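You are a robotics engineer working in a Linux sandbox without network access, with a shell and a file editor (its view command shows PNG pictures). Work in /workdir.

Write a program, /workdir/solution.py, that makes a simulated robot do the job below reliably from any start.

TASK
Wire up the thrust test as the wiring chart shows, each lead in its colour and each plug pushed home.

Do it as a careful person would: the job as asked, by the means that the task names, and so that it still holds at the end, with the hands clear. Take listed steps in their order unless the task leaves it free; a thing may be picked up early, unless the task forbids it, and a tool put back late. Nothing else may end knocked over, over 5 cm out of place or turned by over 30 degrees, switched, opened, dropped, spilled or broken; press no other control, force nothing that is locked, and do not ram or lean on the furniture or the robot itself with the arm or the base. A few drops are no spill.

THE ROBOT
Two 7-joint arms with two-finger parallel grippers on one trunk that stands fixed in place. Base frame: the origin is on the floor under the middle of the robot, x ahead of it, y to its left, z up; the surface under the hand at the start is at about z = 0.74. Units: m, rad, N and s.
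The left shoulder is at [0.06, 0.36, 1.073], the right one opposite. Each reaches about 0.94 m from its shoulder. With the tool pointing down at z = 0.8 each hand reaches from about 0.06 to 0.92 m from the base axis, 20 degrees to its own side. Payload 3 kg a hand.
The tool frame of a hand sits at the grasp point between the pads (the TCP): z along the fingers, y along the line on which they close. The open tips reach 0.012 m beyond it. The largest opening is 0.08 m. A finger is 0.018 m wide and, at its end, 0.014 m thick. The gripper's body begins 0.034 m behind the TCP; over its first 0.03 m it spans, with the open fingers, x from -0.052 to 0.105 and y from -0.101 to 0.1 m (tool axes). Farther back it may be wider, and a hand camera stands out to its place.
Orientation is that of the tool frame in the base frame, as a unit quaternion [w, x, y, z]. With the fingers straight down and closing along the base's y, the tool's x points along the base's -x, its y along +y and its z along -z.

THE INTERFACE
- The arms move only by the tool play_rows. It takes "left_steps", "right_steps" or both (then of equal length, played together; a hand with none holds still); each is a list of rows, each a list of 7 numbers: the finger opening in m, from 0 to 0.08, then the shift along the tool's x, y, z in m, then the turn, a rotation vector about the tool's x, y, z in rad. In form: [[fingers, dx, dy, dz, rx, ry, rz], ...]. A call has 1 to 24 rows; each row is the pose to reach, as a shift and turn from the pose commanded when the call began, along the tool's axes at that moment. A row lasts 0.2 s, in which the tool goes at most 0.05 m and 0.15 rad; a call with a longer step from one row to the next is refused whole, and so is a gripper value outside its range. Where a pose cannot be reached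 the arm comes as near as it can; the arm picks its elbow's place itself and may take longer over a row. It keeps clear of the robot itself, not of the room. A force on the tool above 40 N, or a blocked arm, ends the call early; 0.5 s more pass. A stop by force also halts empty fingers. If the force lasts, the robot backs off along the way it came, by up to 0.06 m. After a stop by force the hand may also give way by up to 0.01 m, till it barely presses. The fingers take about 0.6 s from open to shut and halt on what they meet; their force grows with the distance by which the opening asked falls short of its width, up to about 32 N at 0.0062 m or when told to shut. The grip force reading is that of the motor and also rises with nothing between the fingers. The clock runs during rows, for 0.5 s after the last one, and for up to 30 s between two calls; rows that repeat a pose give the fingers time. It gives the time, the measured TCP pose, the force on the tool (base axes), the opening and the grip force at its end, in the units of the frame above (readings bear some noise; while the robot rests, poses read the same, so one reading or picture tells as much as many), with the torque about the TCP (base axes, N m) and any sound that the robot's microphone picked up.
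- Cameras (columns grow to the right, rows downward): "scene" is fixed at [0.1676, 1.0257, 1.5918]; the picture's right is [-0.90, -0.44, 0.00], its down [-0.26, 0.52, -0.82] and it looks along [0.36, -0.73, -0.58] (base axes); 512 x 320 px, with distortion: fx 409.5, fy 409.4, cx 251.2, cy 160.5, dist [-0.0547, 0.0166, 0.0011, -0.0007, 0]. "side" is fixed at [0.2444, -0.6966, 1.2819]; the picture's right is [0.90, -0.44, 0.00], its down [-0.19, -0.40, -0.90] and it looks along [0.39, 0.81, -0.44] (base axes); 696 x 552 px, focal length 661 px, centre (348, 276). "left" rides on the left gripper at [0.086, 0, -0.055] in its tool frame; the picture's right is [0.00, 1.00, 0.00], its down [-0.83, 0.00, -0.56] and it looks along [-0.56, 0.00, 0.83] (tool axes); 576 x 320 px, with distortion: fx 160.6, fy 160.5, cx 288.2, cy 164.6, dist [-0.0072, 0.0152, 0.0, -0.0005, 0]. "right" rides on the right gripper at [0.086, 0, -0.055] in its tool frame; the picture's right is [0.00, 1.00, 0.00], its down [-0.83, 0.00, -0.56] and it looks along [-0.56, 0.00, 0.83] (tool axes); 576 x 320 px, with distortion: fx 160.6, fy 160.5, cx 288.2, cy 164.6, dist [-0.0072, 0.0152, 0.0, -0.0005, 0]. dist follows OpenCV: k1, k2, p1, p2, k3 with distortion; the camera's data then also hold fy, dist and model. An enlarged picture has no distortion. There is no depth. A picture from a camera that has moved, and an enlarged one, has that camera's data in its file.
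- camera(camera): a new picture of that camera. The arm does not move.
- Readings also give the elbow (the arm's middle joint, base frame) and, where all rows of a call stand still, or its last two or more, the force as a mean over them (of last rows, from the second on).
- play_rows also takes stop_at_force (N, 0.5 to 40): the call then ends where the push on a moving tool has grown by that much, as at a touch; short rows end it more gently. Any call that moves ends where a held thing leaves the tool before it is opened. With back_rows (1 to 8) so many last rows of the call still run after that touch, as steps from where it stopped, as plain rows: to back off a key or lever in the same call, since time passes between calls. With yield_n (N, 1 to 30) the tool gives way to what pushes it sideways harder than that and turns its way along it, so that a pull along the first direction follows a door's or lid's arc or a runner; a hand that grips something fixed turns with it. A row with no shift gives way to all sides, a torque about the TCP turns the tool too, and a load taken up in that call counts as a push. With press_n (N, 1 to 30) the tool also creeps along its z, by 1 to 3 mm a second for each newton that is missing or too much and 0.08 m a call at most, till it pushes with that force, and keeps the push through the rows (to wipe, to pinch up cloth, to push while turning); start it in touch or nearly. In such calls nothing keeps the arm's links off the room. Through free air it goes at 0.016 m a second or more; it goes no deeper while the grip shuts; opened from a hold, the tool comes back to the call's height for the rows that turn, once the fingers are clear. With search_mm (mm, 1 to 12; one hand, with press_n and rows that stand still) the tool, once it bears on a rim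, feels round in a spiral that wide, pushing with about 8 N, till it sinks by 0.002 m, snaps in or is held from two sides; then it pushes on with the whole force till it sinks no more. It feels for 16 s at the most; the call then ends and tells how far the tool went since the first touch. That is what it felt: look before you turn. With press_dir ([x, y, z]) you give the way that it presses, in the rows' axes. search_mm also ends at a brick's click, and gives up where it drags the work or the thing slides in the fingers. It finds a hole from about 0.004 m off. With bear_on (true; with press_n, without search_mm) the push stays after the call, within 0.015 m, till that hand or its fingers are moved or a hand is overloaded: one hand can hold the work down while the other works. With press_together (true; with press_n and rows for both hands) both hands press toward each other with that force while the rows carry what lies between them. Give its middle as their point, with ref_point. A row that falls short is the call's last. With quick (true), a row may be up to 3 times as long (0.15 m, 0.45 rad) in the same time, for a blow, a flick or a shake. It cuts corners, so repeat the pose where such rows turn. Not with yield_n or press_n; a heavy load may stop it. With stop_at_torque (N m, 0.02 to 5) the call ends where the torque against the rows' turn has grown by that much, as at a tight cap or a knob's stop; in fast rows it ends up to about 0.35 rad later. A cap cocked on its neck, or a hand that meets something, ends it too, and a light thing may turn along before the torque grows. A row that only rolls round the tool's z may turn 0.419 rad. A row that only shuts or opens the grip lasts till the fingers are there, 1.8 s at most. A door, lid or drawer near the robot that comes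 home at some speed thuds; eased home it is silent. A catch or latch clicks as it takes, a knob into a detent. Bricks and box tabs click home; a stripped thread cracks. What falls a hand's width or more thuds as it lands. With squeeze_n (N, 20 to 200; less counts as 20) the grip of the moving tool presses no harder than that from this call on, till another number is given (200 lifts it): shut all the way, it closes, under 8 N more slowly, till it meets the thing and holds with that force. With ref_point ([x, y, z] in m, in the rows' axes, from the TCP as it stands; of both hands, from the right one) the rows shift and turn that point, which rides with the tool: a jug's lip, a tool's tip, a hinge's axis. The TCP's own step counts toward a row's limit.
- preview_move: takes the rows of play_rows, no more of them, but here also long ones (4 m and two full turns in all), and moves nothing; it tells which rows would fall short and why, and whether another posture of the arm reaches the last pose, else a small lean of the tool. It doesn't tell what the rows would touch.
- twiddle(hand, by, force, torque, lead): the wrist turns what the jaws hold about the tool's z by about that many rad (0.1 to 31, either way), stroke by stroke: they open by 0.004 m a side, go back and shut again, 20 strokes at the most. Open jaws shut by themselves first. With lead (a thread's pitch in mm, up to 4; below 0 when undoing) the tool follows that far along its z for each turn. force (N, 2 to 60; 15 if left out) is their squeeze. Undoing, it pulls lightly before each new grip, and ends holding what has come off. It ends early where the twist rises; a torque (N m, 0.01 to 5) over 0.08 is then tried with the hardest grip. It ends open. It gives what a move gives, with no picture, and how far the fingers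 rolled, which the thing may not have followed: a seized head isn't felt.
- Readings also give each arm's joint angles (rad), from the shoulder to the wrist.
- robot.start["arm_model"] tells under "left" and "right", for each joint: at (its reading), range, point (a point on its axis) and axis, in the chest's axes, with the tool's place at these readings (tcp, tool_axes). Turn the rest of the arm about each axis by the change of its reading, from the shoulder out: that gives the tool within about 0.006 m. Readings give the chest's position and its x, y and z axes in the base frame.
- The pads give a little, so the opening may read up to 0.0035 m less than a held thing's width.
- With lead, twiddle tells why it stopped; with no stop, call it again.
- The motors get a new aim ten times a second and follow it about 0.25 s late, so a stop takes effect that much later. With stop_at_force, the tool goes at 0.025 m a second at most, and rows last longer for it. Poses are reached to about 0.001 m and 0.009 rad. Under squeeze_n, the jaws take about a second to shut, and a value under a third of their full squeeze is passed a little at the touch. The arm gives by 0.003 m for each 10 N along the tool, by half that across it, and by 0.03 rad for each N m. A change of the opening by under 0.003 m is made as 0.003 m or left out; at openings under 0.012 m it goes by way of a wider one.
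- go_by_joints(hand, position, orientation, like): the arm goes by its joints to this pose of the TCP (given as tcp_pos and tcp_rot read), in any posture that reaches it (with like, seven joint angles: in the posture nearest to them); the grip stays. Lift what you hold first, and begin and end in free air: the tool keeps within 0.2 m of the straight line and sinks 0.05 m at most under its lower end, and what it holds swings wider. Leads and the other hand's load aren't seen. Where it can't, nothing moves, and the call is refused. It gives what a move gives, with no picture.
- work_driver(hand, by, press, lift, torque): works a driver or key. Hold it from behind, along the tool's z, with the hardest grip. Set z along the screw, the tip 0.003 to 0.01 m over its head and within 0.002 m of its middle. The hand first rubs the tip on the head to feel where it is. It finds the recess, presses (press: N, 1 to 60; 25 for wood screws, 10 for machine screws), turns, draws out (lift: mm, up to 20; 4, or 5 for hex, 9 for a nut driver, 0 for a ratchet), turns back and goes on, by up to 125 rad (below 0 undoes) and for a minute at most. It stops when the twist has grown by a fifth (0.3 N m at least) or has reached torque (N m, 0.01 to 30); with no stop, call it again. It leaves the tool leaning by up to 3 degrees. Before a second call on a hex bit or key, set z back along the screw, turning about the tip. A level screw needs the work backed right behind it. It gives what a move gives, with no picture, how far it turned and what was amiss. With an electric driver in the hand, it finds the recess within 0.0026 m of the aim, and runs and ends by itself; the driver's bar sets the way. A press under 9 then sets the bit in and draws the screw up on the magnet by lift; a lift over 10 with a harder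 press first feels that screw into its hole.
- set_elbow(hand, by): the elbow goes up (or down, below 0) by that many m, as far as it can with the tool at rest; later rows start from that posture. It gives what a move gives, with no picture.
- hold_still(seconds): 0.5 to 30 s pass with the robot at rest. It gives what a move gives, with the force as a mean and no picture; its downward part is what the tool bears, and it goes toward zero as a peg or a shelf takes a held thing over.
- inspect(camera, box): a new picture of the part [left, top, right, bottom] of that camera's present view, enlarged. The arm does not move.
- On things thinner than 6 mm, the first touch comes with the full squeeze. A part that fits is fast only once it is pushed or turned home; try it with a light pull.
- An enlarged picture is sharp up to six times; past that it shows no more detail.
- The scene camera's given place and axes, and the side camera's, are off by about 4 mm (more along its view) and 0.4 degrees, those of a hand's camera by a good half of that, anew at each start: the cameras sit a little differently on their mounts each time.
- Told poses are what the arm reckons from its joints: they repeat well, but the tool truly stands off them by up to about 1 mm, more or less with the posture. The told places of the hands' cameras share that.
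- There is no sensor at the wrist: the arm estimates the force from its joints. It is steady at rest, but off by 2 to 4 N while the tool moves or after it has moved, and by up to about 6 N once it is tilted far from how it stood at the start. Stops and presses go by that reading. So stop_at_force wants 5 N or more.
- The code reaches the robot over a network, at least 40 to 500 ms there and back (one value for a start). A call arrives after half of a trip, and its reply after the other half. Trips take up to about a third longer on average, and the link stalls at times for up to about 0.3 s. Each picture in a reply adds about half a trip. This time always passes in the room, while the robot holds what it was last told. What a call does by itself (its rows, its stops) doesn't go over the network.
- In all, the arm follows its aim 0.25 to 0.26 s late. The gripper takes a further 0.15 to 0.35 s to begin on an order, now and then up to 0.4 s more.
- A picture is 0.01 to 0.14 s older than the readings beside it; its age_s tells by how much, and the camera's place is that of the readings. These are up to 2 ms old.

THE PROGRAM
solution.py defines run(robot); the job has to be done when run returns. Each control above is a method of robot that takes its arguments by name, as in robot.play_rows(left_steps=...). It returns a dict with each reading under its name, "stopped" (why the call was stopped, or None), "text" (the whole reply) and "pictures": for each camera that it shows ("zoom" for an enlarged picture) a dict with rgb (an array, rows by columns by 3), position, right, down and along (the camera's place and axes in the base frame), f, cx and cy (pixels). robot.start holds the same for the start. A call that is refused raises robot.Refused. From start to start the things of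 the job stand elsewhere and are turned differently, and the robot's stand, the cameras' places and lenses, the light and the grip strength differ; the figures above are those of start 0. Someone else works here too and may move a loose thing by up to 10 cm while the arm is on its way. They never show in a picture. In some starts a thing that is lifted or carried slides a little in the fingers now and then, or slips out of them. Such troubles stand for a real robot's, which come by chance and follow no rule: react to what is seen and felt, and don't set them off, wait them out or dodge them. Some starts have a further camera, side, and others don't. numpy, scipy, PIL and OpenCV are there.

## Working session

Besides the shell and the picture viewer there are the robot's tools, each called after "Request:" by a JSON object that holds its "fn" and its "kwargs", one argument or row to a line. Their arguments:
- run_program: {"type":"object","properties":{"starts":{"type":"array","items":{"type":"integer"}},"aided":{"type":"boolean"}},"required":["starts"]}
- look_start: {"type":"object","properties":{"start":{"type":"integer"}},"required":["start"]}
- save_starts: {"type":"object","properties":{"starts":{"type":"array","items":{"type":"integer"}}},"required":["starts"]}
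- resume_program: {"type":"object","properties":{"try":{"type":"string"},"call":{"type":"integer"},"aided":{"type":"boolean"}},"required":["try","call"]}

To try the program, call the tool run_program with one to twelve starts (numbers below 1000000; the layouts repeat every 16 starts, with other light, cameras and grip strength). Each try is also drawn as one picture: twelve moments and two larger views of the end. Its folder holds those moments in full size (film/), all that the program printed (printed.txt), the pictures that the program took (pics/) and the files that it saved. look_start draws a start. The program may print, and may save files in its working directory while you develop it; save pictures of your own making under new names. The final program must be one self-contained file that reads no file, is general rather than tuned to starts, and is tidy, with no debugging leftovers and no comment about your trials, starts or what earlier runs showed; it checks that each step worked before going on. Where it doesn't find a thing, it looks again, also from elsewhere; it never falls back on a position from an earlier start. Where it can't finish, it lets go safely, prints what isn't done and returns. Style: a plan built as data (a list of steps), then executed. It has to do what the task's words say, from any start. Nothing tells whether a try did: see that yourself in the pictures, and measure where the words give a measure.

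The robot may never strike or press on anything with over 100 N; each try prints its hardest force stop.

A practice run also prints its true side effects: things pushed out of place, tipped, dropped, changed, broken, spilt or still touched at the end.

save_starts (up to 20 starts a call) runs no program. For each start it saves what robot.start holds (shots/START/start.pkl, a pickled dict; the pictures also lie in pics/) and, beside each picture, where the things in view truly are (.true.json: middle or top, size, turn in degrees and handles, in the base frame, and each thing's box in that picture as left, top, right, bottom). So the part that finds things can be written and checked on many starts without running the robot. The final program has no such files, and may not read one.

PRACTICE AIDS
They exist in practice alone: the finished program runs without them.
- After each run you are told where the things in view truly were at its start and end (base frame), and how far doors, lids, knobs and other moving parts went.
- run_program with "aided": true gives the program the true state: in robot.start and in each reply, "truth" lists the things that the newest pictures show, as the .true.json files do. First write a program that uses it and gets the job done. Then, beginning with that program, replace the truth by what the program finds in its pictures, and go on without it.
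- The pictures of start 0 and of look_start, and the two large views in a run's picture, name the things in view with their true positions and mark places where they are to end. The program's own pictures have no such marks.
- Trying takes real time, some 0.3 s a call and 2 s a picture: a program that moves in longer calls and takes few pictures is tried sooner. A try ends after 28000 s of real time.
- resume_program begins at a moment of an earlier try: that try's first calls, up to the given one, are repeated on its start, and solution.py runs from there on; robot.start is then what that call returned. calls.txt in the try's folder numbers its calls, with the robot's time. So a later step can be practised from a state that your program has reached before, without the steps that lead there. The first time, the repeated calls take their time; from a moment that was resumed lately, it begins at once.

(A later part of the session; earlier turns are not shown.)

```bash
cd /workdir && sed -n 420,860p src/e_job.py
```

```text
    # ---- making room

    def pull_back(self, colour):
        """Draws a lead into its lane away from the instruments, where no plugged lead will hang over its plugs."""
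        survey, ends = self.locate(colour)
        bench = self.bench
        way = STAGING_GAP - min((bench.gap(end.plug.shoulder) for end in ends), default=STAGING_GAP)
        if way < 0.03:
            return
        spots = sorted(((end, index) for end in ends for index in range(2, min(len(end.cable) - 2, 55))),
                       key=lambda spot: -bench.gap(spot[0].cable[spot[1]]))
        for end, index in spots:
            for grip in end.grips(self.hands_for(end.cable[index])[0], index):
                if self.can_take(grip, survey, colour):
                    bend = bench.left(spots[0][0].cable[spots[0][1]])
                    aside = np.clip(self.lanes.get(colour, bend) - bend, -0.07, 0.07)
                    print(f"{colour} pull back {way:.3f} aside {aside:.3f} at {index} of {len(end.cable)}, best {spots[0][1]}")  # dev
                    self.take(grip, colour)
                    lifted, shift = grip.pos + Z * 0.015, bench.leftward * aside - bench.inward * way
                    self.carry(grip.hand, (lifted - bench.inward * 0.01, None),
                               (lifted + shift + bench.inward * way / 2, None), (lifted + shift, None))
                    self.lay_down(grip.hand)
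                    self.last_seen[colour] = self.last_seen[colour] - bench.inward * way
                    return

    def pull_back_beside(self, colour):
        """Does that again for the loose neighbours of a lead, which its wiring may have dragged along."""
        for other, lane in self.lanes.items():
            if len(self.open_sockets(other)) == 2 and 0 < abs(lane - self.lanes.get(colour, lane)) < 1.9 * LANE:
                self.pull_back(other)

    def way_over(self, grip, course, cost):
        """Poses for a held plug along a course of (gap, aside, height, lean), in the cheapest lane within reach."""
        bench, facing = self.bench, attitude(grip.forward, 0).T @ attitude(grip.yaw, 0)
        for left in sorted(np.arange(-0.36, 0.37, 0.02), key=cost):
            way = [(bench.place(gap, left + aside, TABLE + up), attitude(bench.yaw, lean) @ facing)
                   for gap, aside, up, lean in course]
            if all(grip.hand.reaches(*pose) for pose in way):
                print(f"   lane {left:.2f}")  # dev
                return way
        raise Setback("there is no place to lay a lead out")

    def lay_out(self, hand, colour):
        """Lifts a lead clear by the plug in the hand, so that it untwists, and lays it down as an open U."""
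        bench, grip, length = self.bench, self.held, self.lengths.get(colour, LONGEST_CABLE)
        top, fall = length + 0.075, length / 2 + 0.07
        course = [(0.12, -0.035, top + 0.07, 28), (0.09, -0.035, top, 24),
                  (0.09 + 0.8 * fall, -0.035, top - fall, 18), (0.205, 0.04, 0.04, grip.lean)]
        here, goal = bench.left(hand.pos), bench.left(bench.sockets[list(self.chart[colour])].mean(0))
        others = np.array([bench.left(place) for other, place in self.last_seen.items()
                           if other != colour and self.open_sockets(other)])
        print(f"   lay out {colour} from {here:.2f} length {length:.3f}", np.round(others, 2))  # dev
        up = self.way_over(grip, course[:1], lambda left: abs(left - 0.035 - here))
        down = self.way_over(grip, course, lambda left: 0.1 * abs(left - goal) - abs(left - others).min(initial=0.14))
        if not hand.go((hand.pos + Z * 0.1, None), *up, *down, stop_at_force=10):
            raise Setback(f"the {colour} lead did not come free")
        self.last_seen[colour] = np.r_[hand.pos[:2], LYING]
        self.lay_down(hand)

    def untangle(self, survey, colour, ends):
        """Lays a loose lead out anew if its legs cross or another lies across it. True if it did."""
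        ends = sorted(ends, key=lambda end: end.overlaid(survey, kind_of(colour)))
        if len(ends) < 2 or self.untangled.count(colour) > 1:
            return False
        if ends[0].crosses(ends[1]) or ends[1].overlaid(survey, kind_of(colour)):
            hands = sorted(self.hands, key=lambda hand: -hand.arm.sign * self.last_seen[colour][1])
            for hand, behind, turn, end in product(hands, (GRIP_BEHIND, 0.006, 0.027), (0, 180), ends):
                grip = Grip.of_plug(hand, end.plug, turn, 0, behind)
                if self.can_take(grip, survey, colour):
                    print(f"{colour} untangle behind {behind} turn {turn} {hand.side}", ends[0].crosses(ends[1]), [end.overlaid(survey, kind_of(colour)) for end in ends])  # dev
                    self.take(grip, colour, end.plug)
                    self.untangled.append(colour)
                    self.lay_out(hand, colour)
                    return True
        return False

    def awkwardness(self, plug, socket, survey, clearance):
        """How badly a plug would lie there for being taken to its socket."""
        bench = self.bench
        gap, left = bench.gap(plug.middle), bench.left(plug.middle)
        free = survey.read(clearance, plug.behind(np.array([[0.0], [GRIP_BEHIND], [BODY]])), 0.03).min()
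        cost = 25 * max(0.0, 0.042 - free) + 10 * max(0.0, 0.1 - gap) + 1.5 * max(0.0, gap - 0.17)
        cost += 0.15 * sum(np.linalg.norm(plug.middle - place) < 0.03 for place in self.laid_at[-3:])
        cost += 0.5 * abs(left - bench.left(bench.sockets[socket])) + 10 * max(0.0, abs(left) - 0.42)
        return cost + 0.002 * abs(wrap(heading(plug.axis) - bench.yaw))

    def strain(self, colour, grip, target):
        """How far a move takes a hold beyond what the cable from the lead's seated plug allows."""
        anchor, along = self.anchor(colour), grip.behind - BODY - SLEEVE
        if anchor is None:
            return 0.0
        root = anchor.behind(BODY + SLEEVE)
        now, then = (np.linalg.norm(hold.point + direction(hold.forward) * min(along, 0.0) - root)
                     for hold in (grip, target))
        return max(0.0, then - max(now, self.lengths.get(colour, SHORTEST_CABLE) - max(along, 0.0) - 0.03))

    def moves_by_plug(self, grip, socket):
        """Ways to lift a plug and lay it down so that it springs back to point at the instruments.

        Gives (cost, the hold then, the plug then)."""
        bench = self.bench
        turn = wrap(bench.yaw - grip.forward)
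        for gap in np.arange(0.1, 0.25, 0.02):
            for left in bench.left(bench.sockets[socket]) + np.arange(-0.2, 0.21, 0.02):
                plug = Plug(bench.place(gap, left, LYING), bench.inward)
                for cost, more in ((0.0, np.clip(0.55 * turn, -40, 40)), (0.3, 0.0)):
                    target = grip.moved(plug.behind(grip.behind), turn + more)
                    yield cost + 6 * abs(grip.behind - GRIP_BEHIND), target, plug

    @staticmethod
    def moves_by_cable(grip, end):
        """The same for towing it by its cable, so that it trails behind the hand."""
        tail = (end.plug.middle - grip.point) * [1, 1, 0]
        length = np.linalg.norm(tail)
        for angle in range(-100, 101, 25):
            for way in (0.04, 0.065, 0.095, 0.13):
                turn = angle - 2 * np.degrees(np.arctan(np.tan(np.radians(angle) / 2) * np.exp(-way / length)))
                target = grip.moved(grip.point + direction(heading(-tail) + angle) * way, turn)
                axis = direction(heading(end.plug.axis) + turn)
                middle = target.point + direction(heading(tail) + turn) * length + Z * BODY_RADIUS
                yield 0.2 + way + 3 * grip.behind + 0.002 * abs(angle), target, Plug(middle + axis * BODY / 2, axis)

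    def rearrange(self, survey, colour, end, socket):
        """Moves a plug that cannot be taken as it lies to a better place, by its body or by its cable."""
        hands, clearance = self.hands_for(end.plug.middle), end.clearance(survey, kind_of(colour))
        by_plug = [Grip.of_plug(hand, end.plug, turn, 0, behind) for hand in hands for turn in (0, 180)
                   for behind in (GRIP_BEHIND, 0.006, 0.027, -0.012) if end.seen]
        by_cable = [grip for index in range(3, min(len(end.cable) - 2, 56), 2)
                    for grip in end.grips(hands[0], index, (0, -30, 30))]
        moves, places = [], {}
        for grip in by_plug + by_cable:
            clutter = grip.clutter(survey, kind_of(colour))
            if clutter < 120 and self.fits(grip):
                risk = 0.02 * clutter + 0.01 * abs(grip.skew) + 0.6 * self.misses(grip) + 0.05 * hands.index(grip.hand)
                ways = self.moves_by_plug(grip, socket) if grip.on_plug else self.moves_by_cable(grip, end)
                for cost, target, plug in ways:
                    place = (*plug.shoulder, *plug.axis)
                    if place not in places:
                        places[place] = self.awkwardness(plug, socket, survey, clearance)
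                    total = risk + cost + places[place] + 30 * self.strain(colour, grip, target)
                    moves.append((total, grip, target, plug))
        costs = [move[0] for move in moves]
        for index in np.argsort(costs)[:600]:
            _, grip, target, plug = moves[index]
            if self.can_move(grip, target):
                print(f"   rearrange behind {grip.behind:.3f} clutter {grip.clutter(survey, kind_of(colour)):.0f} cost {costs[index]:.2f} by {(target.point - grip.point).round(3)} turn {target.yaw - grip.yaw:.0f} -> gap {self.bench.gap(plug.shoulder):.3f} left {self.bench.left(plug.shoulder):.3f} yaw {heading(plug.axis):.0f}")  # dev
                grip, _ = self.take(grip, colour, end.plug)
                lift = Z * (0.05 if grip.on_plug else 0.016)
                self.last_seen[colour] = plug.middle
                self.laid_at.append(plug.middle)
                self.carry(grip.hand, (grip.pos + lift, None), (target.pos + lift, target.rot))
                return self.lay_down(grip.hand)
        raise Setback(f"the {colour} lead cannot be taken anywhere")

    # ---- plugging in

    def left_before(self, colour, socket):
        """Where to hold a plug before its socket: a little toward the lead's other one, to leave the cable slack."""
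        sockets = self.bench.sockets
        return self.bench.left(0.6 * sockets[socket] + 0.4 * sockets[list(self.chart[colour])].mean(0))

    def way_up(self, hand):
        """The way on which a held plug gets to the carrying height without touching those in the sockets."""
        lifted = hand.pos + Z * 0.014
        free = lifted - self.bench.inward * max(0.0, CLEAR_GAP - self.bench.gap(lifted))
        return [(lifted, None), (free, None), (np.r_[free[:2], CARRY_HEIGHT], None)]

    def look_at_hold(self, hand, colour, socket, expected):
        """Brings the held plug before its socket and sees, against the table, where it sits between the fingers."""
        bench = self.bench
        pos = bench.place(0.16, self.left_before(colour, socket), TABLE + 0.072)
        way = [*self.way_up(hand), (np.r_[pos[:2], CARRY_HEIGHT], attitude(bench.yaw, 10)),
               (pos, attitude(bench.yaw, -5))]
        if not self.carry(hand, *way):
            raise Setback(f"the {colour} plug did not get to its socket")
        self.last_seen[colour] = pos
        self.tag(("hold", colour, expected.shoulder, expected.axis))  # dev
        hold = fit_hold(self.sight(hand, hand.pos + hand.rot @ expected.middle, 3.5), kind_of(colour), expected)
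        self.tag("")  # dev
        if hold is None or hand.width < 0.009:
            raise Setback(f"the {colour} plug does not show between the fingers")
        return hold

    def push(self, hand, socket, home, rot):
        """Pushes slowly, in stages that allow for the arm's give, until the plug has clicked and stands at its stop."""
        for beyond, force in ((0.003, 20), (0.0055, 28), (0.008, 37)):
            was_home = self.plugged[socket] == HOME
            hand.go((home + self.bench.inward * beyond, rot), step=0.001, stop_at_force=force)
            print(f"   push {(home - hand.told_pos) @ self.bench.inward * 1000:.1f}", hand.force.round(0), "snap" * hand.clicked, bool(hand.stopped))  # dev
            if not was_home and (hand.clicked or self.plugged[socket] == CLICKED):
                self.plugged[socket] = CLICKED if hand.stopped else HOME
            if was_home or self.plugged[socket] == HOME and hand.force @ self.bench.inward < -22:
                break
        self.let_go(hand)

    def enter(self, hand, colour, socket, hold):
        """Puts the held plug's pin into its socket. Gives the hand's pose with the plug home; None if it missed."""
        bench = self.bench
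        lean = np.degrees(np.arctan2(hold.axis[2], -hold.axis[0]))
        rot = attitude(bench.yaw, np.clip(lean, LEAST_LEAN, 34))
        home = self.aims[hand][socket] + bench.inward * PIN / 2 - rot @ hold.behind(-PIN / 2)
        fingers = bench.gap(hand_points(0.013)[-28:] @ rot.T + home).min()
        print(f"   lean {lean:.1f} hold {np.round(hold.shoulder * 1000, 1)} fingers {fingers * 1000:.1f}")  # dev
        if not 13 < lean < 39 or fingers < 0.002:
            raise Setback(f"the {colour} plug sits askew in the fingers")
        before = home - bench.inward * (PIN + 0.005)
        if not hand.go((before + Z * 0.025 - bench.inward * 0.02, rot), (before, rot), stop_at_force=8):
            raise Setback(f"the {colour} plug met something in front of its socket")
        hand.look(hand.pos + rot @ hold.middle, 4)  # dev
        hand.go((before, rot), (home, rot), step=0.002, stop_at_force=7)
        print(f"   touch {(home - hand.told_pos) @ bench.inward * 1000:.1f}", hand.force.round(0), "snap" * hand.clicked)  # dev
        if (home - hand.told_pos) @ bench.inward > 0.011:
            hand.play([(hand.pos, hand.rot)] * 4, press_n=12, press_dir=(rot.T @ bench.inward).tolist(), search_mm=5)
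            hand.pos, hand.rot = hand.told_pos, hand.told_rot
            print(f"   search {((home - hand.told_pos) * 1000).round(1)}", hand.force.round(0), "snap" * hand.clicked, bool(hand.stopped))  # dev
        short = (home - hand.pos) @ bench.inward
        if short < 0.0135 and np.linalg.norm(hand.pos + bench.inward * short - home) < 0.0045 and hand.width > 0.009:
            return hand.pos + bench.inward * short, rot
        hand.go((before - bench.inward * 0.015, rot), step=0.008)
        return None

    def carry_in(self, grip, colour, plug, socket):
        """Takes a plug to its socket and pushes it in; if it does not click, it is pushed once more from behind."""
        grip, plug = self.take(grip, colour, plug)
        hand = grip.hand
        along = unit(hand.rot.T @ direction(grip.yaw, plug.pitch) * [1, 0, 1])
        expected = Plug(hand.rot.T @ (grip.point - hand.pos) * [1, 0, 1] + along * GRIP_BEHIND, along)
        for _ in range(2):
            home = self.enter(hand, colour, socket, self.look_at_hold(hand, colour, socket, expected))
            if home:
                self.plugged[socket], self.held = STARTED, None
                self.last_seen[colour] = self.bench.seated(socket).behind(0.1)
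                self.push(hand, socket, *home)
                if self.plugged[socket] != HOME:
                    self.make_sure(socket)
                return
        raise Setback(f"the {colour} plug missed {SOCKETS[socket]}")

    def pairings(self, colour, ends):
        """Which loose end may go into which socket next without crossing the lead's legs, the shortest way first."""
        sockets = self.open_sockets(colour)
        if len(ends) < len(sockets):
            ways = np.linalg.norm(self.bench.sockets[sockets] - ends[0].plug.shoulder, axis=1)
            return [(ends[0], sockets[np.argmin(ways)])]
        outward = [sign * (self.bench.sockets[k] - end.plug.shoulder) @ self.bench.leftward
                   for sign, end, k in zip((1, -1), ends, sockets)]
        return [(ends[k], sockets[k]) for k in np.argsort(outward) if outward[k] >= min(-0.02, max(outward))]

    def draw_out(self, colour):
        """For a plug that shows nowhere on the table: looks whether it is in its socket, else tows it into the open."""
        sockets = self.open_sockets(colour)
        for socket in sockets:
            self.plugged[socket] = STARTED
            self.make_sure(socket)
        if self.open_sockets(colour) == sockets:
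            survey, end = self.follow(colour)
            self.rearrange(survey, colour, end, sockets[0])

    def advance(self, colour):
        """Does the next thing for a lead: plugs in an end, or lays it where it can be taken."""
        survey, ends = self.locate(colour)
        if not ends:
            return self.draw_out(colour)
        if self.untangle(survey, colour, ends):
            return
        pairings = self.pairings(colour, ends)
        for end, socket in pairings:
            print(f"{colour} -> {socket}: gap {self.bench.gap(end.plug.shoulder):.3f} left {self.bench.left(end.plug.shoulder):.3f} yaw {heading(end.plug.axis):.0f} z {end.plug.middle[2]:.3f} clutter", Grip.of_plug(self.left, end.plug, 0, LEAN, GRIP_BEHIND).clutter(survey, kind_of(colour)))  # dev
            hands = sorted(self.hands, key=lambda hand: -hand.arm.sign * self.bench.sockets[socket, 1])
            grips = [Grip.of_plug(hand, end.plug, turn, lean, GRIP_BEHIND)
                     for turn, lean in ((0, LEAN), (-12, LEAN), (12, LEAN), (0, LEAST_LEAN))
                     for hand in hands if socket in self.aims[hand]]
            grip = next((grip for grip in grips if self.can_take(grip, survey, colour)), None)
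            if grip:
                self.carry_in(grip, colour, end.plug, socket)
                for other in ends:
                    if other is not end:
                        self.last_seen[colour] = 0.7 * other.plug.middle + 0.3 * self.bench.seated(socket).behind(0.1)
                return
        self.rearrange(survey, colour, *pairings[self.attempt % len(pairings)])

    def wire(self, colour):
        for _ in range(6):
            if self.open_sockets(colour):
                self.advance(colour)
        if self.open_sockets(colour):
            raise Setback(f"the {colour} lead is not plugged in yet")

    # ---- checking and finishing

    def stands_out(self, hand, colour, socket, aside):
        """How far the plug in a socket stands out of its place, seen from above; None if no plug shows there."""
        bench, plug = self.bench, Plug(self.aims[hand][socket], self.bench.inward)
        rot, sights = attitude(bench.yaw, 5), []
        for left in bench.left(plug.shoulder) + np.array([aside, -aside]):
            pos = bench.place(0.0, left, FREE_HEIGHT)
            if np.linalg.norm(pos - hand.pos) < 0.15:
                hand.go((pos, rot))
            else:
                hand.travel(pos, rot)
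            sights.append(self.sight(hand, plug.behind(BODY), 3))
        return fit_seat(sights, kind_of(colour), plug)

    def take_seated(self, hand, colour, socket, out, by_sleeve=False):
        """Takes a plug in a socket by its body, or by its sleeve to push on its back."""
        bench = self.bench
        behind, up = (BODY + 0.014, 0.003) if by_sleeve else (GRIP_BEHIND + 0.003, 0.0)
        point = self.aims[hand][socket] - bench.inward * (out + behind) + Z * up
        grip, _ = self.take(Grip(hand, point, bench.yaw, bench.yaw, LEAST_LEAN, behind), colour)
        self.held = None
        return grip

    def hand_at(self, socket):
        return self.use(max((hand for hand in self.hands if socket in self.aims[hand]),
                            key=lambda hand: hand.arm.sign * self.bench.sockets[socket, 1]))

    def make_sure(self, socket):
        """Looks at the plug in a socket, and pushes it again until it has clicked and shows in its place."""
        colour, hand = next(colour for colour in COLOURS if socket in self.chart[colour]), self.hand_at(socket)
        pushes, shown = 0, False
        for aside in np.roll([0.035, 0.015, 0.055, 0.025, 0.045], self.attempt):
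            out = self.stands_out(hand, colour, socket, aside)
            if out is None:
                continue
            shown = True
            if out > 0.003:
                self.plugged[socket] = min(self.plugged[socket], CLICKED)
            elif self.plugged[socket] == HOME or out < 0.0015 and pushes > 2:
                self.plugged[socket] = HOME
                self.verified.add(socket)
                return
            if pushes < 4:
                grip = self.take_seated(hand, colour, socket, out, by_sleeve=(pushes + self.attempt) % 2 == 1)
                self.push(hand, socket, grip.pos + self.bench.inward * (out + 0.002), grip.rot)
                pushes += 1
        if not shown:
            del self.plugged[socket]

    def check(self, socket):
        """Looks at a plug that went in, unless it showed home and no lead was touched since."""
        if socket in self.plugged and socket not in self.verified:
            self.make_sure(socket)

    def unplug(self, colour, socket):
        """Pulls a plug straight out of its socket and brings it out over the table. Gives the hand that holds it."""
        bench, hand = self.bench, self.hand_at(socket)
        out = self.stands_out(hand, colour, socket, 0.035 + self.elsewhere / 2)
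        if out is None:
            raise Setback(f"the {colour} plug does not show in {SOCKETS[socket]}")
        grip = self.take_seated(hand, colour, socket, out)
        self.plugged[socket] = STARTED
        if not hand.shift(-bench.inward * (PIN + 0.012), step=0.002, stop_at_force=35) or hand.width < 0.009:
            raise Setback(f"the {colour} plug did not come out of {SOCKETS[socket]}")
        del self.plugged[socket]
        self.held = grip.moved(bench.place(0.17, self.left_before(colour, socket), TABLE), 0)
        self.last_seen[colour] = self.held.point
        self.carry(hand, *self.way_up(hand), (np.r_[self.held.pos[:2], CARRY_HEIGHT], None))
        return hand

    def start_over(self, colour):
        """Where a lead is only half in, or a plug will not go home: pulls its plugs out and lays it out anew."""
        if any(self.plugged.get(k) != HOME for k in self.chart[colour]):
            for socket in [k for k in self.chart[colour] if k in self.plugged]:
                hand = self.unplug(colour, socket)
                if self.anchor(colour):
                    self.lay_down(hand)
                else:
                    self.lay_out(hand, colour)

    def recover(self):
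        """After a setback: lays what a hand holds back where it was taken, and lifts the hands clear."""
        if self.held:
            hand, pos = self.held.hand, self.held.pos
            if hand.width > 0.0006:
                hand.go((np.r_[hand.pos[:2], max(hand.pos[2], TABLE + 0.07)], None),
                        (np.r_[pos[:2], TABLE + 0.07], self.held.rot), stop_at_force=8)
                self.lay_down(hand)
        for hand in self.hands:
            self.let_go(hand)

    def clear(self):
        for hand in self.hands:
            self.park(hand)

    def left_undone(self):
        if not self.chart:
            return ["no lead is plugged in"]
        return [f"the {colour} plug is not home in {SOCKETS[k]}"
                for colour in COLOURS for k in self.chart[colour] if self.plugged.get(k) != HOME]
  # dev
    def tag(self, tag):  # dev
        self.left.robot.tag = tag  # dev


@dataclass
class Step:
    """A step of the job, how often it is tried, and whether the job ends if it fails."""
    action: object
    arguments: tuple = ()
    tries: int = 3
    vital: bool = False


# Grey goes first: once it is in, any light plug that still lies loose is white.
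WIRING = [
    *[Step(action, (colour,), tries) for colour in ("grey", "white", "yellow", "blue", "black", "red", "green")
      for action, tries in ((Job.wire, 4), (Job.start_over, 3), (Job.wire, 5), (Job.pull_back_beside, 2))],
    *[Step(Job.check, (socket,)) for socket in range(len(SOCKETS))],
]
PLAN = [
    *[Step(Job.calibrate, (side,), tries=5, vital=True) for side in ("right", "left")],
    Step(Job.find_instruments, tries=5, vital=True),
    *[Step(Job.measure_sockets, (side,), tries=5, vital=True) for side in ("right", "left")],
    Step(Job.study_chart, tries=8, vital=True),
    Step(Job.find_leads, tries=5, vital=True),
    *[Step(Job.pull_back, (colour,)) for colour in ("grey", "blue", "white", "yellow", "red", "green", "black")],
    *WIRING * 3,
]


def carry_out(job, step, refused):
    """Tries a step until it works or its tries are used up."""
    for job.attempt in range(step.tries):
        try:
            step.action(job, *step.arguments)
            return True
        except (Setback, ValueError, refused) as setback:
            print(f"Setback: {setback}.")
            job.recover()
    return False


def run(robot):
    job = Job(robot)
    for step in PLAN:
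        if not carry_out(job, step, robot.Refused) and step.vital:
            break
    job.clear()
    undone = job.left_undone()
    print("Not done: " + "; ".join(undone) + "." if undone else "All plugs are home.")
```

```bash
cd /workdir && cat src/c_leads.py src/d_bench.py
```

```text
# ---------------------------------------------------------------- the leads

PIN, BODY, SLEEVE = 0.018, 0.028, 0.010
BODY_RADIUS, CABLE_RADIUS = 0.0065, 0.002
LYING = TABLE + BODY_RADIUS
STRIDE = 0.004
GRIP_BEHIND = 0.017

# Leads are told from the table by their tint; white and grey share one, but grey is darker and bluer.
LEAD_TINTS = {"red": (0.97, -0.09), "yellow": (0.13, -0.88), "green": (-0.73, -0.54), "blue": (-0.36, 0.66)}
KINDS = [*LEAD_TINTS, "black", "pale"]


def kind_of(colour):
    return colour if colour in KINDS else "pale"


def shades_of(kind):
    """The kinds that a plug's pixels may be sorted into: a black one has light spots, and a pale one dark flanks."""
    return [kind] if kind in LEAD_TINTS else ["black", "pale"]


def ramp(value, low, high):
    return np.clip((value - low) / (high - low), 0, 1)


def disc(radius):
    return cv2.getStructuringElement(cv2.MORPH_ELLIPSE, (2 * radius + 1,) * 2)


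def finger_white(view, width):
    """The tint that this camera gives to something neutral: the light backs of its fingers."""
    backs = np.array([(0.0094, sign * (width / 2 + 0.0116), z)
                      for sign in (1, -1) for z in np.linspace(-0.005, 0.005, 9)])
    return tint(sample(view.rgb, view.project(backs @ view.tool_rot.T + view.tool_pos)).mean(0))


def finger_mask(view, width):
    """The pixels that the hand's own fingers may cover."""
    tip, neck, root = (0.008, 0.0095, 0.0145), (-0.007, 0.0095, 0.0145), (-0.034, 0.012, 0.03)
    mask = np.zeros(view.rgb.shape[:2], np.uint8)
    for sign in (1, -1):
        for levels in ((tip, neck), (neck, root)):
            corners = np.array([(x, sign * (width / 2 + y), z) for z, half, thick in levels
                                for x in (-half, half) for y in (0.0, thick)])
            uv = view.project(corners @ view.tool_rot.T + view.tool_pos)
            cv2.fillConvexPoly(mask, cv2.convexHull(np.int32(np.round(uv))), 1)
    return cv2.dilate(mask, np.ones((5, 5))) > 0


class Sight:
    """A view of the table, sorted into the kinds of lead that its pixels show."""

    def __init__(self, view, hand, bench):
        self.view = view
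        pixels = np.stack(np.meshgrid(*map(np.arange, view.size)), -1)
        self.unseen = (bench.gap(view.on_plane(pixels, Z * TABLE, Z)) < 0.003) | (view.ray(pixels)[..., 2] > -0.05)
        self.unseen |= finger_mask(view, hand.width)
        tints = tint(cv2.GaussianBlur(view.rgb, (0, 0), 0.7)) - hand.white * [1, 1, 0]
        table = self.table_behind(tints)
        change = tints - table
        matt = np.percentile(table[..., 2][~self.unseen], 30)
        self.whiteness = np.float32(tints @ [1, -1, 1] - 0.5 * matt + 0.12 * ramp(view.rgb.min(2), 244, 253))
        self.glare = np.float32(ramp(table[..., 2] - matt, 0.15, 0.3))
        self.masks = {}
        for kind, aim in LEAD_TINTS.items():
            toward = aim - table[..., :2]
            size = np.sum(toward ** 2, -1)
            share = np.sum(change[..., :2] * toward, -1) / size
            aside = np.abs(change[..., 0] * toward[..., 1] - change[..., 1] * toward[..., 0]) / size
            self.masks[kind] = ramp(share, 0.35, 0.8) * ramp(aside / np.maximum(share, 0.1), 0.5, 0.3)
        fringe = cv2.dilate(ramp(sum(self.masks.values()), 0.1, 0.4), np.ones((5, 5)))
        plain = ramp(np.linalg.norm(tints[..., :2], axis=-1), 0.26, 0.18) * (1 - fringe)
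        neutral = change[..., :2].sum(-1) / np.maximum(-table[..., :2].sum(-1), 0.1)
        flank = disc(self.pixels(0.0025))
        light = cv2.dilate(ramp(neutral, 0.4, 0.7) * ramp(change[..., 2], 0.1, 0.25) * ~self.unseen, flank)
        self.masks["pale"] = plain * ramp(neutral, 0.35, 0.75) * light
        self.masks["black"] = (plain * ramp(np.minimum(neutral, 1) - change[..., 2], 0.5, 1.0)
                               * ramp(-change[..., 2], 0.05, 0.25) * (1 - light))
        self.masks = {kind: np.float32(mask * ~self.unseen) for kind, mask in self.masks.items()}

    def pixels(self, length):
        """How many pixels a length on the table spans."""
        return max(2, int(length * self.view.f / (self.view.pos[2] - TABLE)))

    def table_behind(self, tints):
        """The tint of the bare table around each pixel."""
        step = self.pixels(0.005)
        _, nearest = ndimage.distance_transform_edt(self.unseen[::step, ::step], return_indices=True)
        small = cv2.blur(tints, (3, 3))[::step, ::step][tuple(nearest)]
        return cv2.resize(ndimage.median_filter(small, (11, 11, 1)), tuple(self.view.size))

    def covered(self, *kinds):
        """Where a lead of these kinds could lie without showing."""
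        others = sum(mask for other, mask in self.masks.items() if other not in kinds)
        return np.maximum(cv2.dilate(np.minimum(others, 1), np.ones((3, 3))), self.unseen)

    def shape(self, kind):
        """The view, mask and cover to fit an outline to."""
        kinds = shades_of(kind)
        return self.view, np.minimum(sum(self.masks[kind] for kind in kinds), 1), self.covered(*kinds)


@dataclass
class Plug:
    """The middle of the face that the pin stands on, and the way the pin points."""
    shoulder: np.ndarray
    axis: np.ndarray

    def behind(self, length):
        return self.shoulder - self.axis * length

    @property
    def middle(self):
        return self.behind(BODY / 2)

    @property
    def back(self):
        """Points along the top of the body."""
        return self.behind(np.linspace(0.004, BODY - 0.004, 6)[:, None]) + Z * BODY_RADIUS * 0.6

    @property
    def section(self):
        """Points all over the body's level section."""
        return self.back[:, None] + unit(np.cross(Z, self.axis)) * np.linspace(-0.006, 0.006, 13)[:, None] - Z * 0.002

    @property
    def pitch(self):
        return float(np.degrees(np.arcsin(np.clip(self.axis[2], -1, 1))))

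    def overlaps(self, other):
        apart = (self.middle - other.middle)[:2]
        along = apart @ unit(other.axis[:2])
        return abs(along) < 0.8 * BODY and apart @ apart - along ** 2 < 0.01 ** 2


def plug_template(x, y, yaw):
    """Weights that score a plug with its middle at x = y = 0 and its pin toward yaw."""
    along, aside = (x * d[0] + y * d[1] for d in (direction(yaw), direction(yaw + 90)))
    aside, end = np.abs(aside), BODY / 2
    parts = [(1.0, -end + 0.001, end - 0.001, 0.0025, 0.0055), (0.3, -end + 0.001, end - 0.001, 0.0, 0.0025),
             (0.3, -end - SLEEVE - 0.008, -end - 0.001, 0.0, 0.0025), (-0.4, -end, end, 0.009, 0.012),
             (-0.5, end + 0.004, end + 0.012, 0.003, 0.007), (-0.2, end + PIN + 0.001, end + PIN + 0.006, 0.0, 0.004),
             (-0.3, -end - 0.012, -end - 0.004, 0.0055, 0.009)]
    zones = [(along > back) & (along < front) & (aside >= inner) & (aside < outer)
             for _, back, front, inner, outer in parts]
    return sum(part[0] * zone / zone.sum() for part, zone in zip(parts, zones))


def side_outline(view, shoulder, axis):
    """Pixels on the outline of plugs' bodies and sleeves (..., n, 2), with the outward normals."""
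    shoulder, axis = shoulder[..., None, :], axis[..., None, :]
    to_eye = view.pos - shoulder
    ahead = np.sum(to_eye * axis, -1, keepdims=True)
    near = to_eye - ahead * axis
    distance = np.linalg.norm(near, axis=-1, keepdims=True)
    near = near / distance
    side = np.cross(axis, near)
    edge = np.arccos(np.minimum(BODY_RADIUS / distance, 1))
    points, tangents = [], []
    back = np.r_[np.linspace(0.002, BODY - 0.002, 7), BODY + SLEEVE * np.array([0.3, 0.55, 0.8])][:, None]
    radius = np.where(back < BODY, BODY_RADIUS - 0.0001, 0.0042 - 0.12 * (back - BODY))
    for sign in (1, -1):
        points.append(shoulder - axis * back + radius * (near * np.cos(edge) + sign * side * np.sin(edge)))
        tangents.append(axis + 0 * back)
    for end, faces_eye in ((0.0, ahead > 0), (BODY, ahead < -BODY)):
        shares = np.linspace(-0.85, 0.85, 10)[:, None]
        angle = np.where(faces_eye, np.pi + shares * (np.pi - edge), shares * edge)
        points.append(shoulder - axis * end + (BODY_RADIUS - 0.0002) * (near * np.cos(angle) + side * np.sin(angle)))
        tangents.append(side * np.cos(angle) - near * np.sin(angle))
    points, tangents = np.concatenate(points, -2), np.concatenate(tangents, -2)
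    uv = view.project(points)
    normals = (view.project(points + 1e-4 * tangents) - uv)[..., ::-1] * [1, -1]
    outward = np.sign(np.sum(normals * (uv - view.project(shoulder - axis * BODY / 2)), -1, keepdims=True))
    return uv, normals * outward / np.maximum(np.linalg.norm(normals, axis=-1, keepdims=True), 1e-9)


def rear_outline(view, shoulder, axis, blur):
    """The part of that outline that shows against the table when the plug is in a socket, `blur` pixels wider."""
    uv, normals = (part[np.r_[5:10, 15:20, 30:33, 37:40]] for part in side_outline(view, shoulder, axis))
    return uv + blur * normals, normals


def end_outline(view, shoulder, axis):
    """The same for the rounded top and bottom of plugs' bodies that are seen from nearly straight behind."""
    angles = np.linspace(0, 2 * np.pi, 48, endpoint=False)[:, None]
    upright = np.cross(axis, view.axes[0])[..., None, :]
    rim = (BODY_RADIUS - 0.0002) * (view.axes[0] * np.cos(angles) + upright * np.sin(angles))
    uv = view.project(np.concatenate([(shoulder - axis * back)[..., None, :] + rim for back in (0, BODY)], -2))
    normals = direction(np.r_[np.arange(30, 151, 7.5), np.arange(210, 331, 7.5)])[:, :2]
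    return np.take_along_axis(uv, np.argmax(uv @ normals.T, -2)[..., None], -2), normals


def fit_outline(pictures, outline, model, guess, leeway, reach):
    """Moves a plug model onto the edges of masks, given as (view, mask, covered).

    Gives the model's numbers and the share of its outline that was found. `leeway` tells how far each number
    may stray from the guess, and `reach` how far edges are sought, in metres."""
    numbers = np.array(guess, float)
    for within in (reach, reach / 2, 0.0012):
        edges = []
        for view, mask, covered in pictures:
            shoulder, *rest = model(numbers)
            uv, normals = outline(view, shoulder, *rest)
            scale = view.f / ((shoulder - view.pos) @ view.axes[2])
            offsets = np.linspace(-1, 1, 25) * max(within * scale, 2.0)
            half = max(1.5, 0.0007 * scale)
            line = uv[:, None] + offsets[:, None] * normals[:, None]
            inner, outer = line - half * normals[:, None], line + half * normals[:, None]
            drop = sample(mask, inner) - sample(mask, outer) + 0.5 * (
                sample(mask, (line + inner) / 2) - sample(mask, (line + outer) / 2))
            offset, strength = peak_offsets(drop - 0.1 * (offsets / offsets[-1]) ** 2, offsets)
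            found = uv + offset[:, None] * normals
            clear = (sample(covered, found + half * normals) < 0.5) & view.contains(found, 2)
            edges.append((view, found, normals, ramp(strength, 0.4, 0.9) * clear, scale))

        def misfit(p):
            errors = [np.sum((outline(view, *model(p))[0] - found) * normals, 1) * weight / max(0.4, 0.0002 * scale)
                      for view, found, normals, weight, scale in edges]
            return np.concatenate([*errors, (p - guess) / leeway])

        fit = least_squares(misfit, numbers, x_scale=leeway, loss="soft_l1", max_nfev=12)
        numbers = fit.x
    weights = np.concatenate([weight for _, _, _, weight, _ in edges])
    return numbers, float(np.mean((weights > 0.3) & (np.abs(fit.fun[:len(weights)]) < 2.5 * weights)))


def fit_plug(sights, kind, plug, leeway=(0.005, 0.005, 0.003, 10, 5), reach=0.003):
    """A plug on the table, refined in several sights, and the share of its outline that they show."""
    def model(p):
        axis = direction(p[3], p[4])
        return p[:3] + axis * BODY / 2, axis

    pictures = [sight.shape(kind) for sight in sights]
    guess = [*plug.middle, heading(plug.axis), plug.pitch]
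    numbers, share = fit_outline(pictures, side_outline, model, guess, np.array(leeway), reach)
    return Plug(*model(numbers)), share


def fit_seat(sights, kind, seated):
    """How far a plug stands out of its place in a socket; None if none shows there."""
    def model(p):
        return seated.behind(p[0]) + np.cross(Z, seated.axis) * p[1], seated.axis, p[2]

    pictures = [sight.shape(kind) for sight in sights]
    fits = [fit_outline(pictures, rear_outline, model, [out, 0.0, 0.5], np.array([0.003, 0.001, 0.7]), 0.0025)
            for out in np.arange(0, PIN, 0.004)]
    (out, *_), share = max(fits, key=lambda fit: fit[1])
    print(f"   seat {kind} out {out * 1000:.1f} share {share:.2f}", [round(f[1], 2) for f in fits])  # dev
    return out if share > 0.33 else None


def fit_hold(sight, kind, expected):
    """Where a plug sits between the fingers (tool frame), from a sight with the table behind it; None if none shows."""
    view, mask, covered = sight.shape(kind)
    above, pivot = np.cross(expected.axis, -Y), expected.behind(GRIP_BEHIND)

    def in_tool(p):
        turn = np.radians(p[..., 1:])
        axis = expected.axis * np.cos(turn) + above * np.sin(turn)
        return pivot + above * p[..., :1] + axis * GRIP_BEHIND, axis

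    def model(p):
        shoulder, axis = in_tool(p)
        return shoulder @ view.tool_rot.T + view.tool_pos, axis @ view.tool_rot.T

    leeway = np.array([0.002, 6])
    grid = np.mgrid[-6:9.1:0.4, -45:46:1.5].reshape(2, -1).T * [0.001, 1]
    uv, normals = end_outline(view, *model(grid))
    inner, outer = sample(mask, uv - 3 * normals), sample(np.maximum(mask, covered), uv + 3 * normals)
    score = np.mean(inner * (1 - outer) - 0.5 * (1 - inner) * (1 - sample(covered, uv - 3 * normals)), 1)
    guess = grid[np.argmax(score - 0.025 * np.linalg.norm(grid / leeway, axis=1))]
    numbers, share = fit_outline([(view, mask, covered)], end_outline, model, guess, leeway, 0.0012)
    return Plug(*in_tool(numbers)) if share > 0.25 else None


class Survey:
    """What three sights from above agree on: maps of where leads of each kind lie, and how high."""
    RES = 0.0015
    LEVELS = TABLE + 0.0025 + 0.004 * np.arange(16)

    def __init__(self, sights, centre, size):
        self.sights = sights
        self.origin = np.asarray(centre[:2]) - np.asarray(size) / 2
        self.shape = tuple(int(length / self.RES) for length in size)
        self.seen = np.min([self.lift(sight, np.float32(~sight.unseen), self.LEVELS[:1])[0] for sight in sights], 0) > 0.5  # dev
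        self.volumes, self.maps, self.heights, self.tall = {}, {}, {}, {}
        for kind in KINDS:
            masks = [cv2.GaussianBlur(sight.masks[kind], (0, 0), 0.7) for sight in sights]
            covers = [np.maximum(sight.covered(kind), sight.glare * (kind == "pale")) for sight in sights]
            volume = self.volumes[kind] = self.agree(masks, covers, self.LEVELS)
            lying = [cv2.dilate(self.drop(sight, volume[:2]), np.ones((3, 3))) for sight in sights]
            raised = self.agree([np.maximum(mask - 1.5 * part, 0) for mask, part in zip(masks, lying)],
                                [np.maximum(cover, part) for cover, part in zip(covers, lying)], self.LEVELS[2:])
            sure = np.concatenate([volume[:2], np.minimum(volume[2:], 1.5 * raised)])
            self.maps[kind] = sure.max(0)
            around = ndimage.uniform_filter(sure + volume, (1, 3, 3)) - 0.01 * np.arange(len(volume))[:, None, None]
            self.heights[kind] = np.float32(self.LEVELS[around.argmax(0)])
            thick = cv2.morphologyEx(np.uint8(self.maps[kind] > 0.45), cv2.MORPH_OPEN, disc(3))
            off_table = self.heights[kind] > self.LEVELS[0] + 0.001
            self.tall[kind] = np.float32((cv2.dilate(thick, disc(1)) > 0) | off_table)
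        self.plugs = {kind: self.find_plugs(kind) for kind in KINDS}
        self.pins = np.zeros(self.shape, np.float32)
        for plug in sum(self.plugs.values(), []):
            pin = self.cells([plug.shoulder, plug.behind(0.002 - PIN)])
            cv2.polylines(self.pins, [np.int32(np.round(pin))], False, 1, 2)

    def homography(self, view, z):
        """From the cells of a map at height z (rows along x, columns along y) to a view's pixels."""
        lens = np.array([[view.f, 0, view.centre[0]], [0, view.f, view.centre[1]], [0, 0, 1]]) @ view.axes
        return lens @ np.stack([Y * self.RES, X * self.RES, np.r_[self.origin, z] - view.pos], 1)

    def lift(self, sight, image, levels, outside=0.0):
        """An image as it would lie at each of these heights."""
        return np.array([cv2.warpPerspective(image, self.homography(sight.view, z), self.shape[::-1],
                                             borderValue=outside, flags=cv2.INTER_LINEAR | cv2.WARP_INVERSE_MAP)
                         for z in levels])

    def drop(self, sight, layers):
        """The lowest layers of a volume as a sight would show them."""
        return np.max([cv2.warpPerspective(layer, self.homography(sight.view, z), tuple(sight.view.size))
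                       for layer, z in zip(layers, self.LEVELS)], 0)

    def agree(self, masks, covers, levels):
        """Where in space two sights show something and the third does not deny it."""
        shown = np.array([self.lift(sight, mask, levels) for sight, mask in zip(self.sights, masks)])
        hidden = np.array([self.lift(sight, cover, levels, 1.0) for sight, cover in zip(self.sights, covers)])
        second = np.minimum(shown[:2].max(0), np.maximum(shown[:2].min(0), shown[2]))
        return np.sqrt(np.maximum(shown, 0.45 * hidden).min(0) * second)

    def cells(self, points):
        return ((np.asarray(points)[..., :2] - self.origin) / self.RES)[..., ::-1]

    def read(self, image, points, outside=0.0):
        cells = self.cells(points)
        inside = np.all((cells >= 0) & (cells < np.array(self.shape[::-1]) - 1), -1)
        return np.where(inside, sample(np.float32(image), cells), outside)

    def find_plugs(self, kind):
        """All plugs of a kind, the clearest first."""
        reach, yaws = int(0.038 / self.RES), np.arange(0, 360, 10)
        x, y = np.mgrid[-reach:reach + 1, -reach:reach + 1] * self.RES
        templates = np.float32([plug_template(x, y, yaw).ravel() for yaw in yaws])
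        candidates = []
        for level in range(1, 12, 2):
            layer = self.volumes[kind][level]
            cells = np.nonzero(cv2.blur(layer, (5, 5)) > 0.55)
            patches = np.lib.stride_tricks.sliding_window_view(np.pad(layer, reach), x.shape)[cells]
            scores = patches.reshape(-1, x.size) @ templates.T - 0.01 * level
            places = self.origin + np.stack(cells, 1) * self.RES
            candidates += [(row.max(), yaws[row.argmax()], *place, self.LEVELS[level])
                           for row, place in zip(scores, places) if row.max() > 0.82]
        tried, found, clearness = [], [], []
        for _, yaw, *middle in sorted(candidates, reverse=True):
            rough = Plug(middle + direction(yaw) * BODY / 2, direction(yaw))
            if len(tried) < 10 and not any(map(rough.overlaps, tried + found)):
                tried.append(rough)
                plug, share = fit_plug(self.sights, kind, rough)
                fill = np.median([np.mean(sample(sight.masks[kind], sight.view.project(plug.section)))
                                  for sight in self.sights])
                if share > 0.3 and fill > 0.6 and share + fill > 1.1 and not any(map(plug.overlaps, found)):
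                    found.append(plug)
                    clearness.append(share + fill)
        return [found[k] for k in np.argsort(clearness)[::-1]]

    def trace(self, kind, plug, ends):
        """Points along the cable that leaves a plug, up to one of the given cable ends or as far as it shows."""
        shown = cv2.GaussianBlur(self.maps[kind], (0, 0), 0.8)
        hidden = np.max([self.maps[other] for other in KINDS if other != kind], 0)
        beside = cv2.dilate(shown, disc(7))
        gain = np.maximum(shown, 0.3 * np.minimum(cv2.dilate(hidden, np.ones((5, 5))), 2 * beside)) - 0.35
        paths = plug.behind(BODY + SLEEVE)[None, None, :2]
        yaws, totals, best = np.array([heading(-plug.axis)]), np.zeros(1), (0.0, paths[0])
        turns = np.array([-30, -20, -11, -4, 0, 4, 11, 20, 30])
        for count in range(95):
            new_yaws = (yaws[:, None] + turns).ravel()
            parents = np.repeat(np.arange(len(yaws)), len(turns))
            points = paths[parents, -1] + STRIDE * direction(new_yaws)[:, :2]
            again = np.linalg.norm(paths[parents, :-4] - points[:, None], axis=-1).min(1, initial=1.0) < 0.004
            new_totals = (totals[parents] + np.where(again, -0.1, self.read(gain, points, -0.35))
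                          - np.tile(0.25 * (turns / 30) ** 2, len(yaws)))
            order = np.argsort(-new_totals)
            _, first = np.unique(np.round(np.c_[points / 0.002, new_yaws / 15])[order], axis=0, return_index=True)
            keep = order[np.sort(first)[:120]]
            paths = np.concatenate([paths[parents[keep]], points[keep, None]], 1)
            yaws, totals = new_yaws[keep], new_totals[keep]
            if totals[0] > best[0]:
                best = (totals[0], paths[0])
            arrived = count > 30 and any(np.linalg.norm(paths[0, -1] - end[:2]) < 0.005 for end in ends)
            if arrived or totals[0] < best[0] - 3:
                break
        return np.c_[best[1], ndimage.median_filter(self.read(self.heights[kind], best[1], TABLE), 5, mode="nearest")]

    def whiteness(self, plug):
        """How light against the table, and how little blue, a plug's body is."""
        return float(np.median([sample(sight.whiteness, sight.view.project(plug.section[:, 2:-2])).mean()
                                for sight in self.sights]))


# ---------------------------------------------------------------- the bench

def hand_points(opening):
    """Points on the hand's lower edges and corners, in the tool frame."""
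    profiles = [([(-0.025, -0.034), (-0.031, -0.046), (-0.031, -0.1)], 0.101),
                ([(0.025, -0.034), (0.031, -0.046), (0.031, -0.1)], 0.101),
                ([(-0.04, -0.047), (-0.052, -0.047), (-0.052, -0.06), (-0.052, -0.082)], 0.035),
                ([(0.096, -0.049), (0.105, -0.068), (0.09, -0.09)], 0.02),
                ([(-0.009, 0.012), (0.009, 0.012)], opening / 2 + 0.014),
                ([(-0.011, -0.015), (0.011, -0.015)], opening / 2 + 0.024)]
    return np.array([(x, y, z) for corners, half in profiles for x, z in corners for y in np.linspace(-half, half, 7)])


@dataclass
class Bench:
    """The row of instruments: the sockets' places and the heading in which plugs go in."""
    sockets: np.ndarray
    yaw: float

    @property
    def inward(self):
        return direction(self.yaw)

    @property
    def leftward(self):
        return direction(self.yaw + 90)

    def gap(self, points):
        """How far in front of the instruments points lie."""
        return (self.sockets.mean(0) - points) @ self.inward

    def left(self, points):
        """How far left of the row's middle points lie."""
        return (points - self.sockets.mean(0)) @ self.leftward

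    def place(self, gap, left, z):
        return (self.sockets.mean(0) - self.inward * gap + self.leftward * left) * [1, 1, 0] + Z * z

    def seated(self, socket):
        return Plug(self.sockets[socket], self.inward)

    def room(self, pos, rot, opening):
        """How far a hand that comes straight down to a pose stays off the instruments and the plugs in them."""
        points = hand_points(opening) @ rot.T + pos
        gap, height = self.gap(points), points[:, 2] - TABLE
        return min(np.maximum(gap, height - 0.108).min(), np.maximum(gap - BODY, height - 0.045).min())
```

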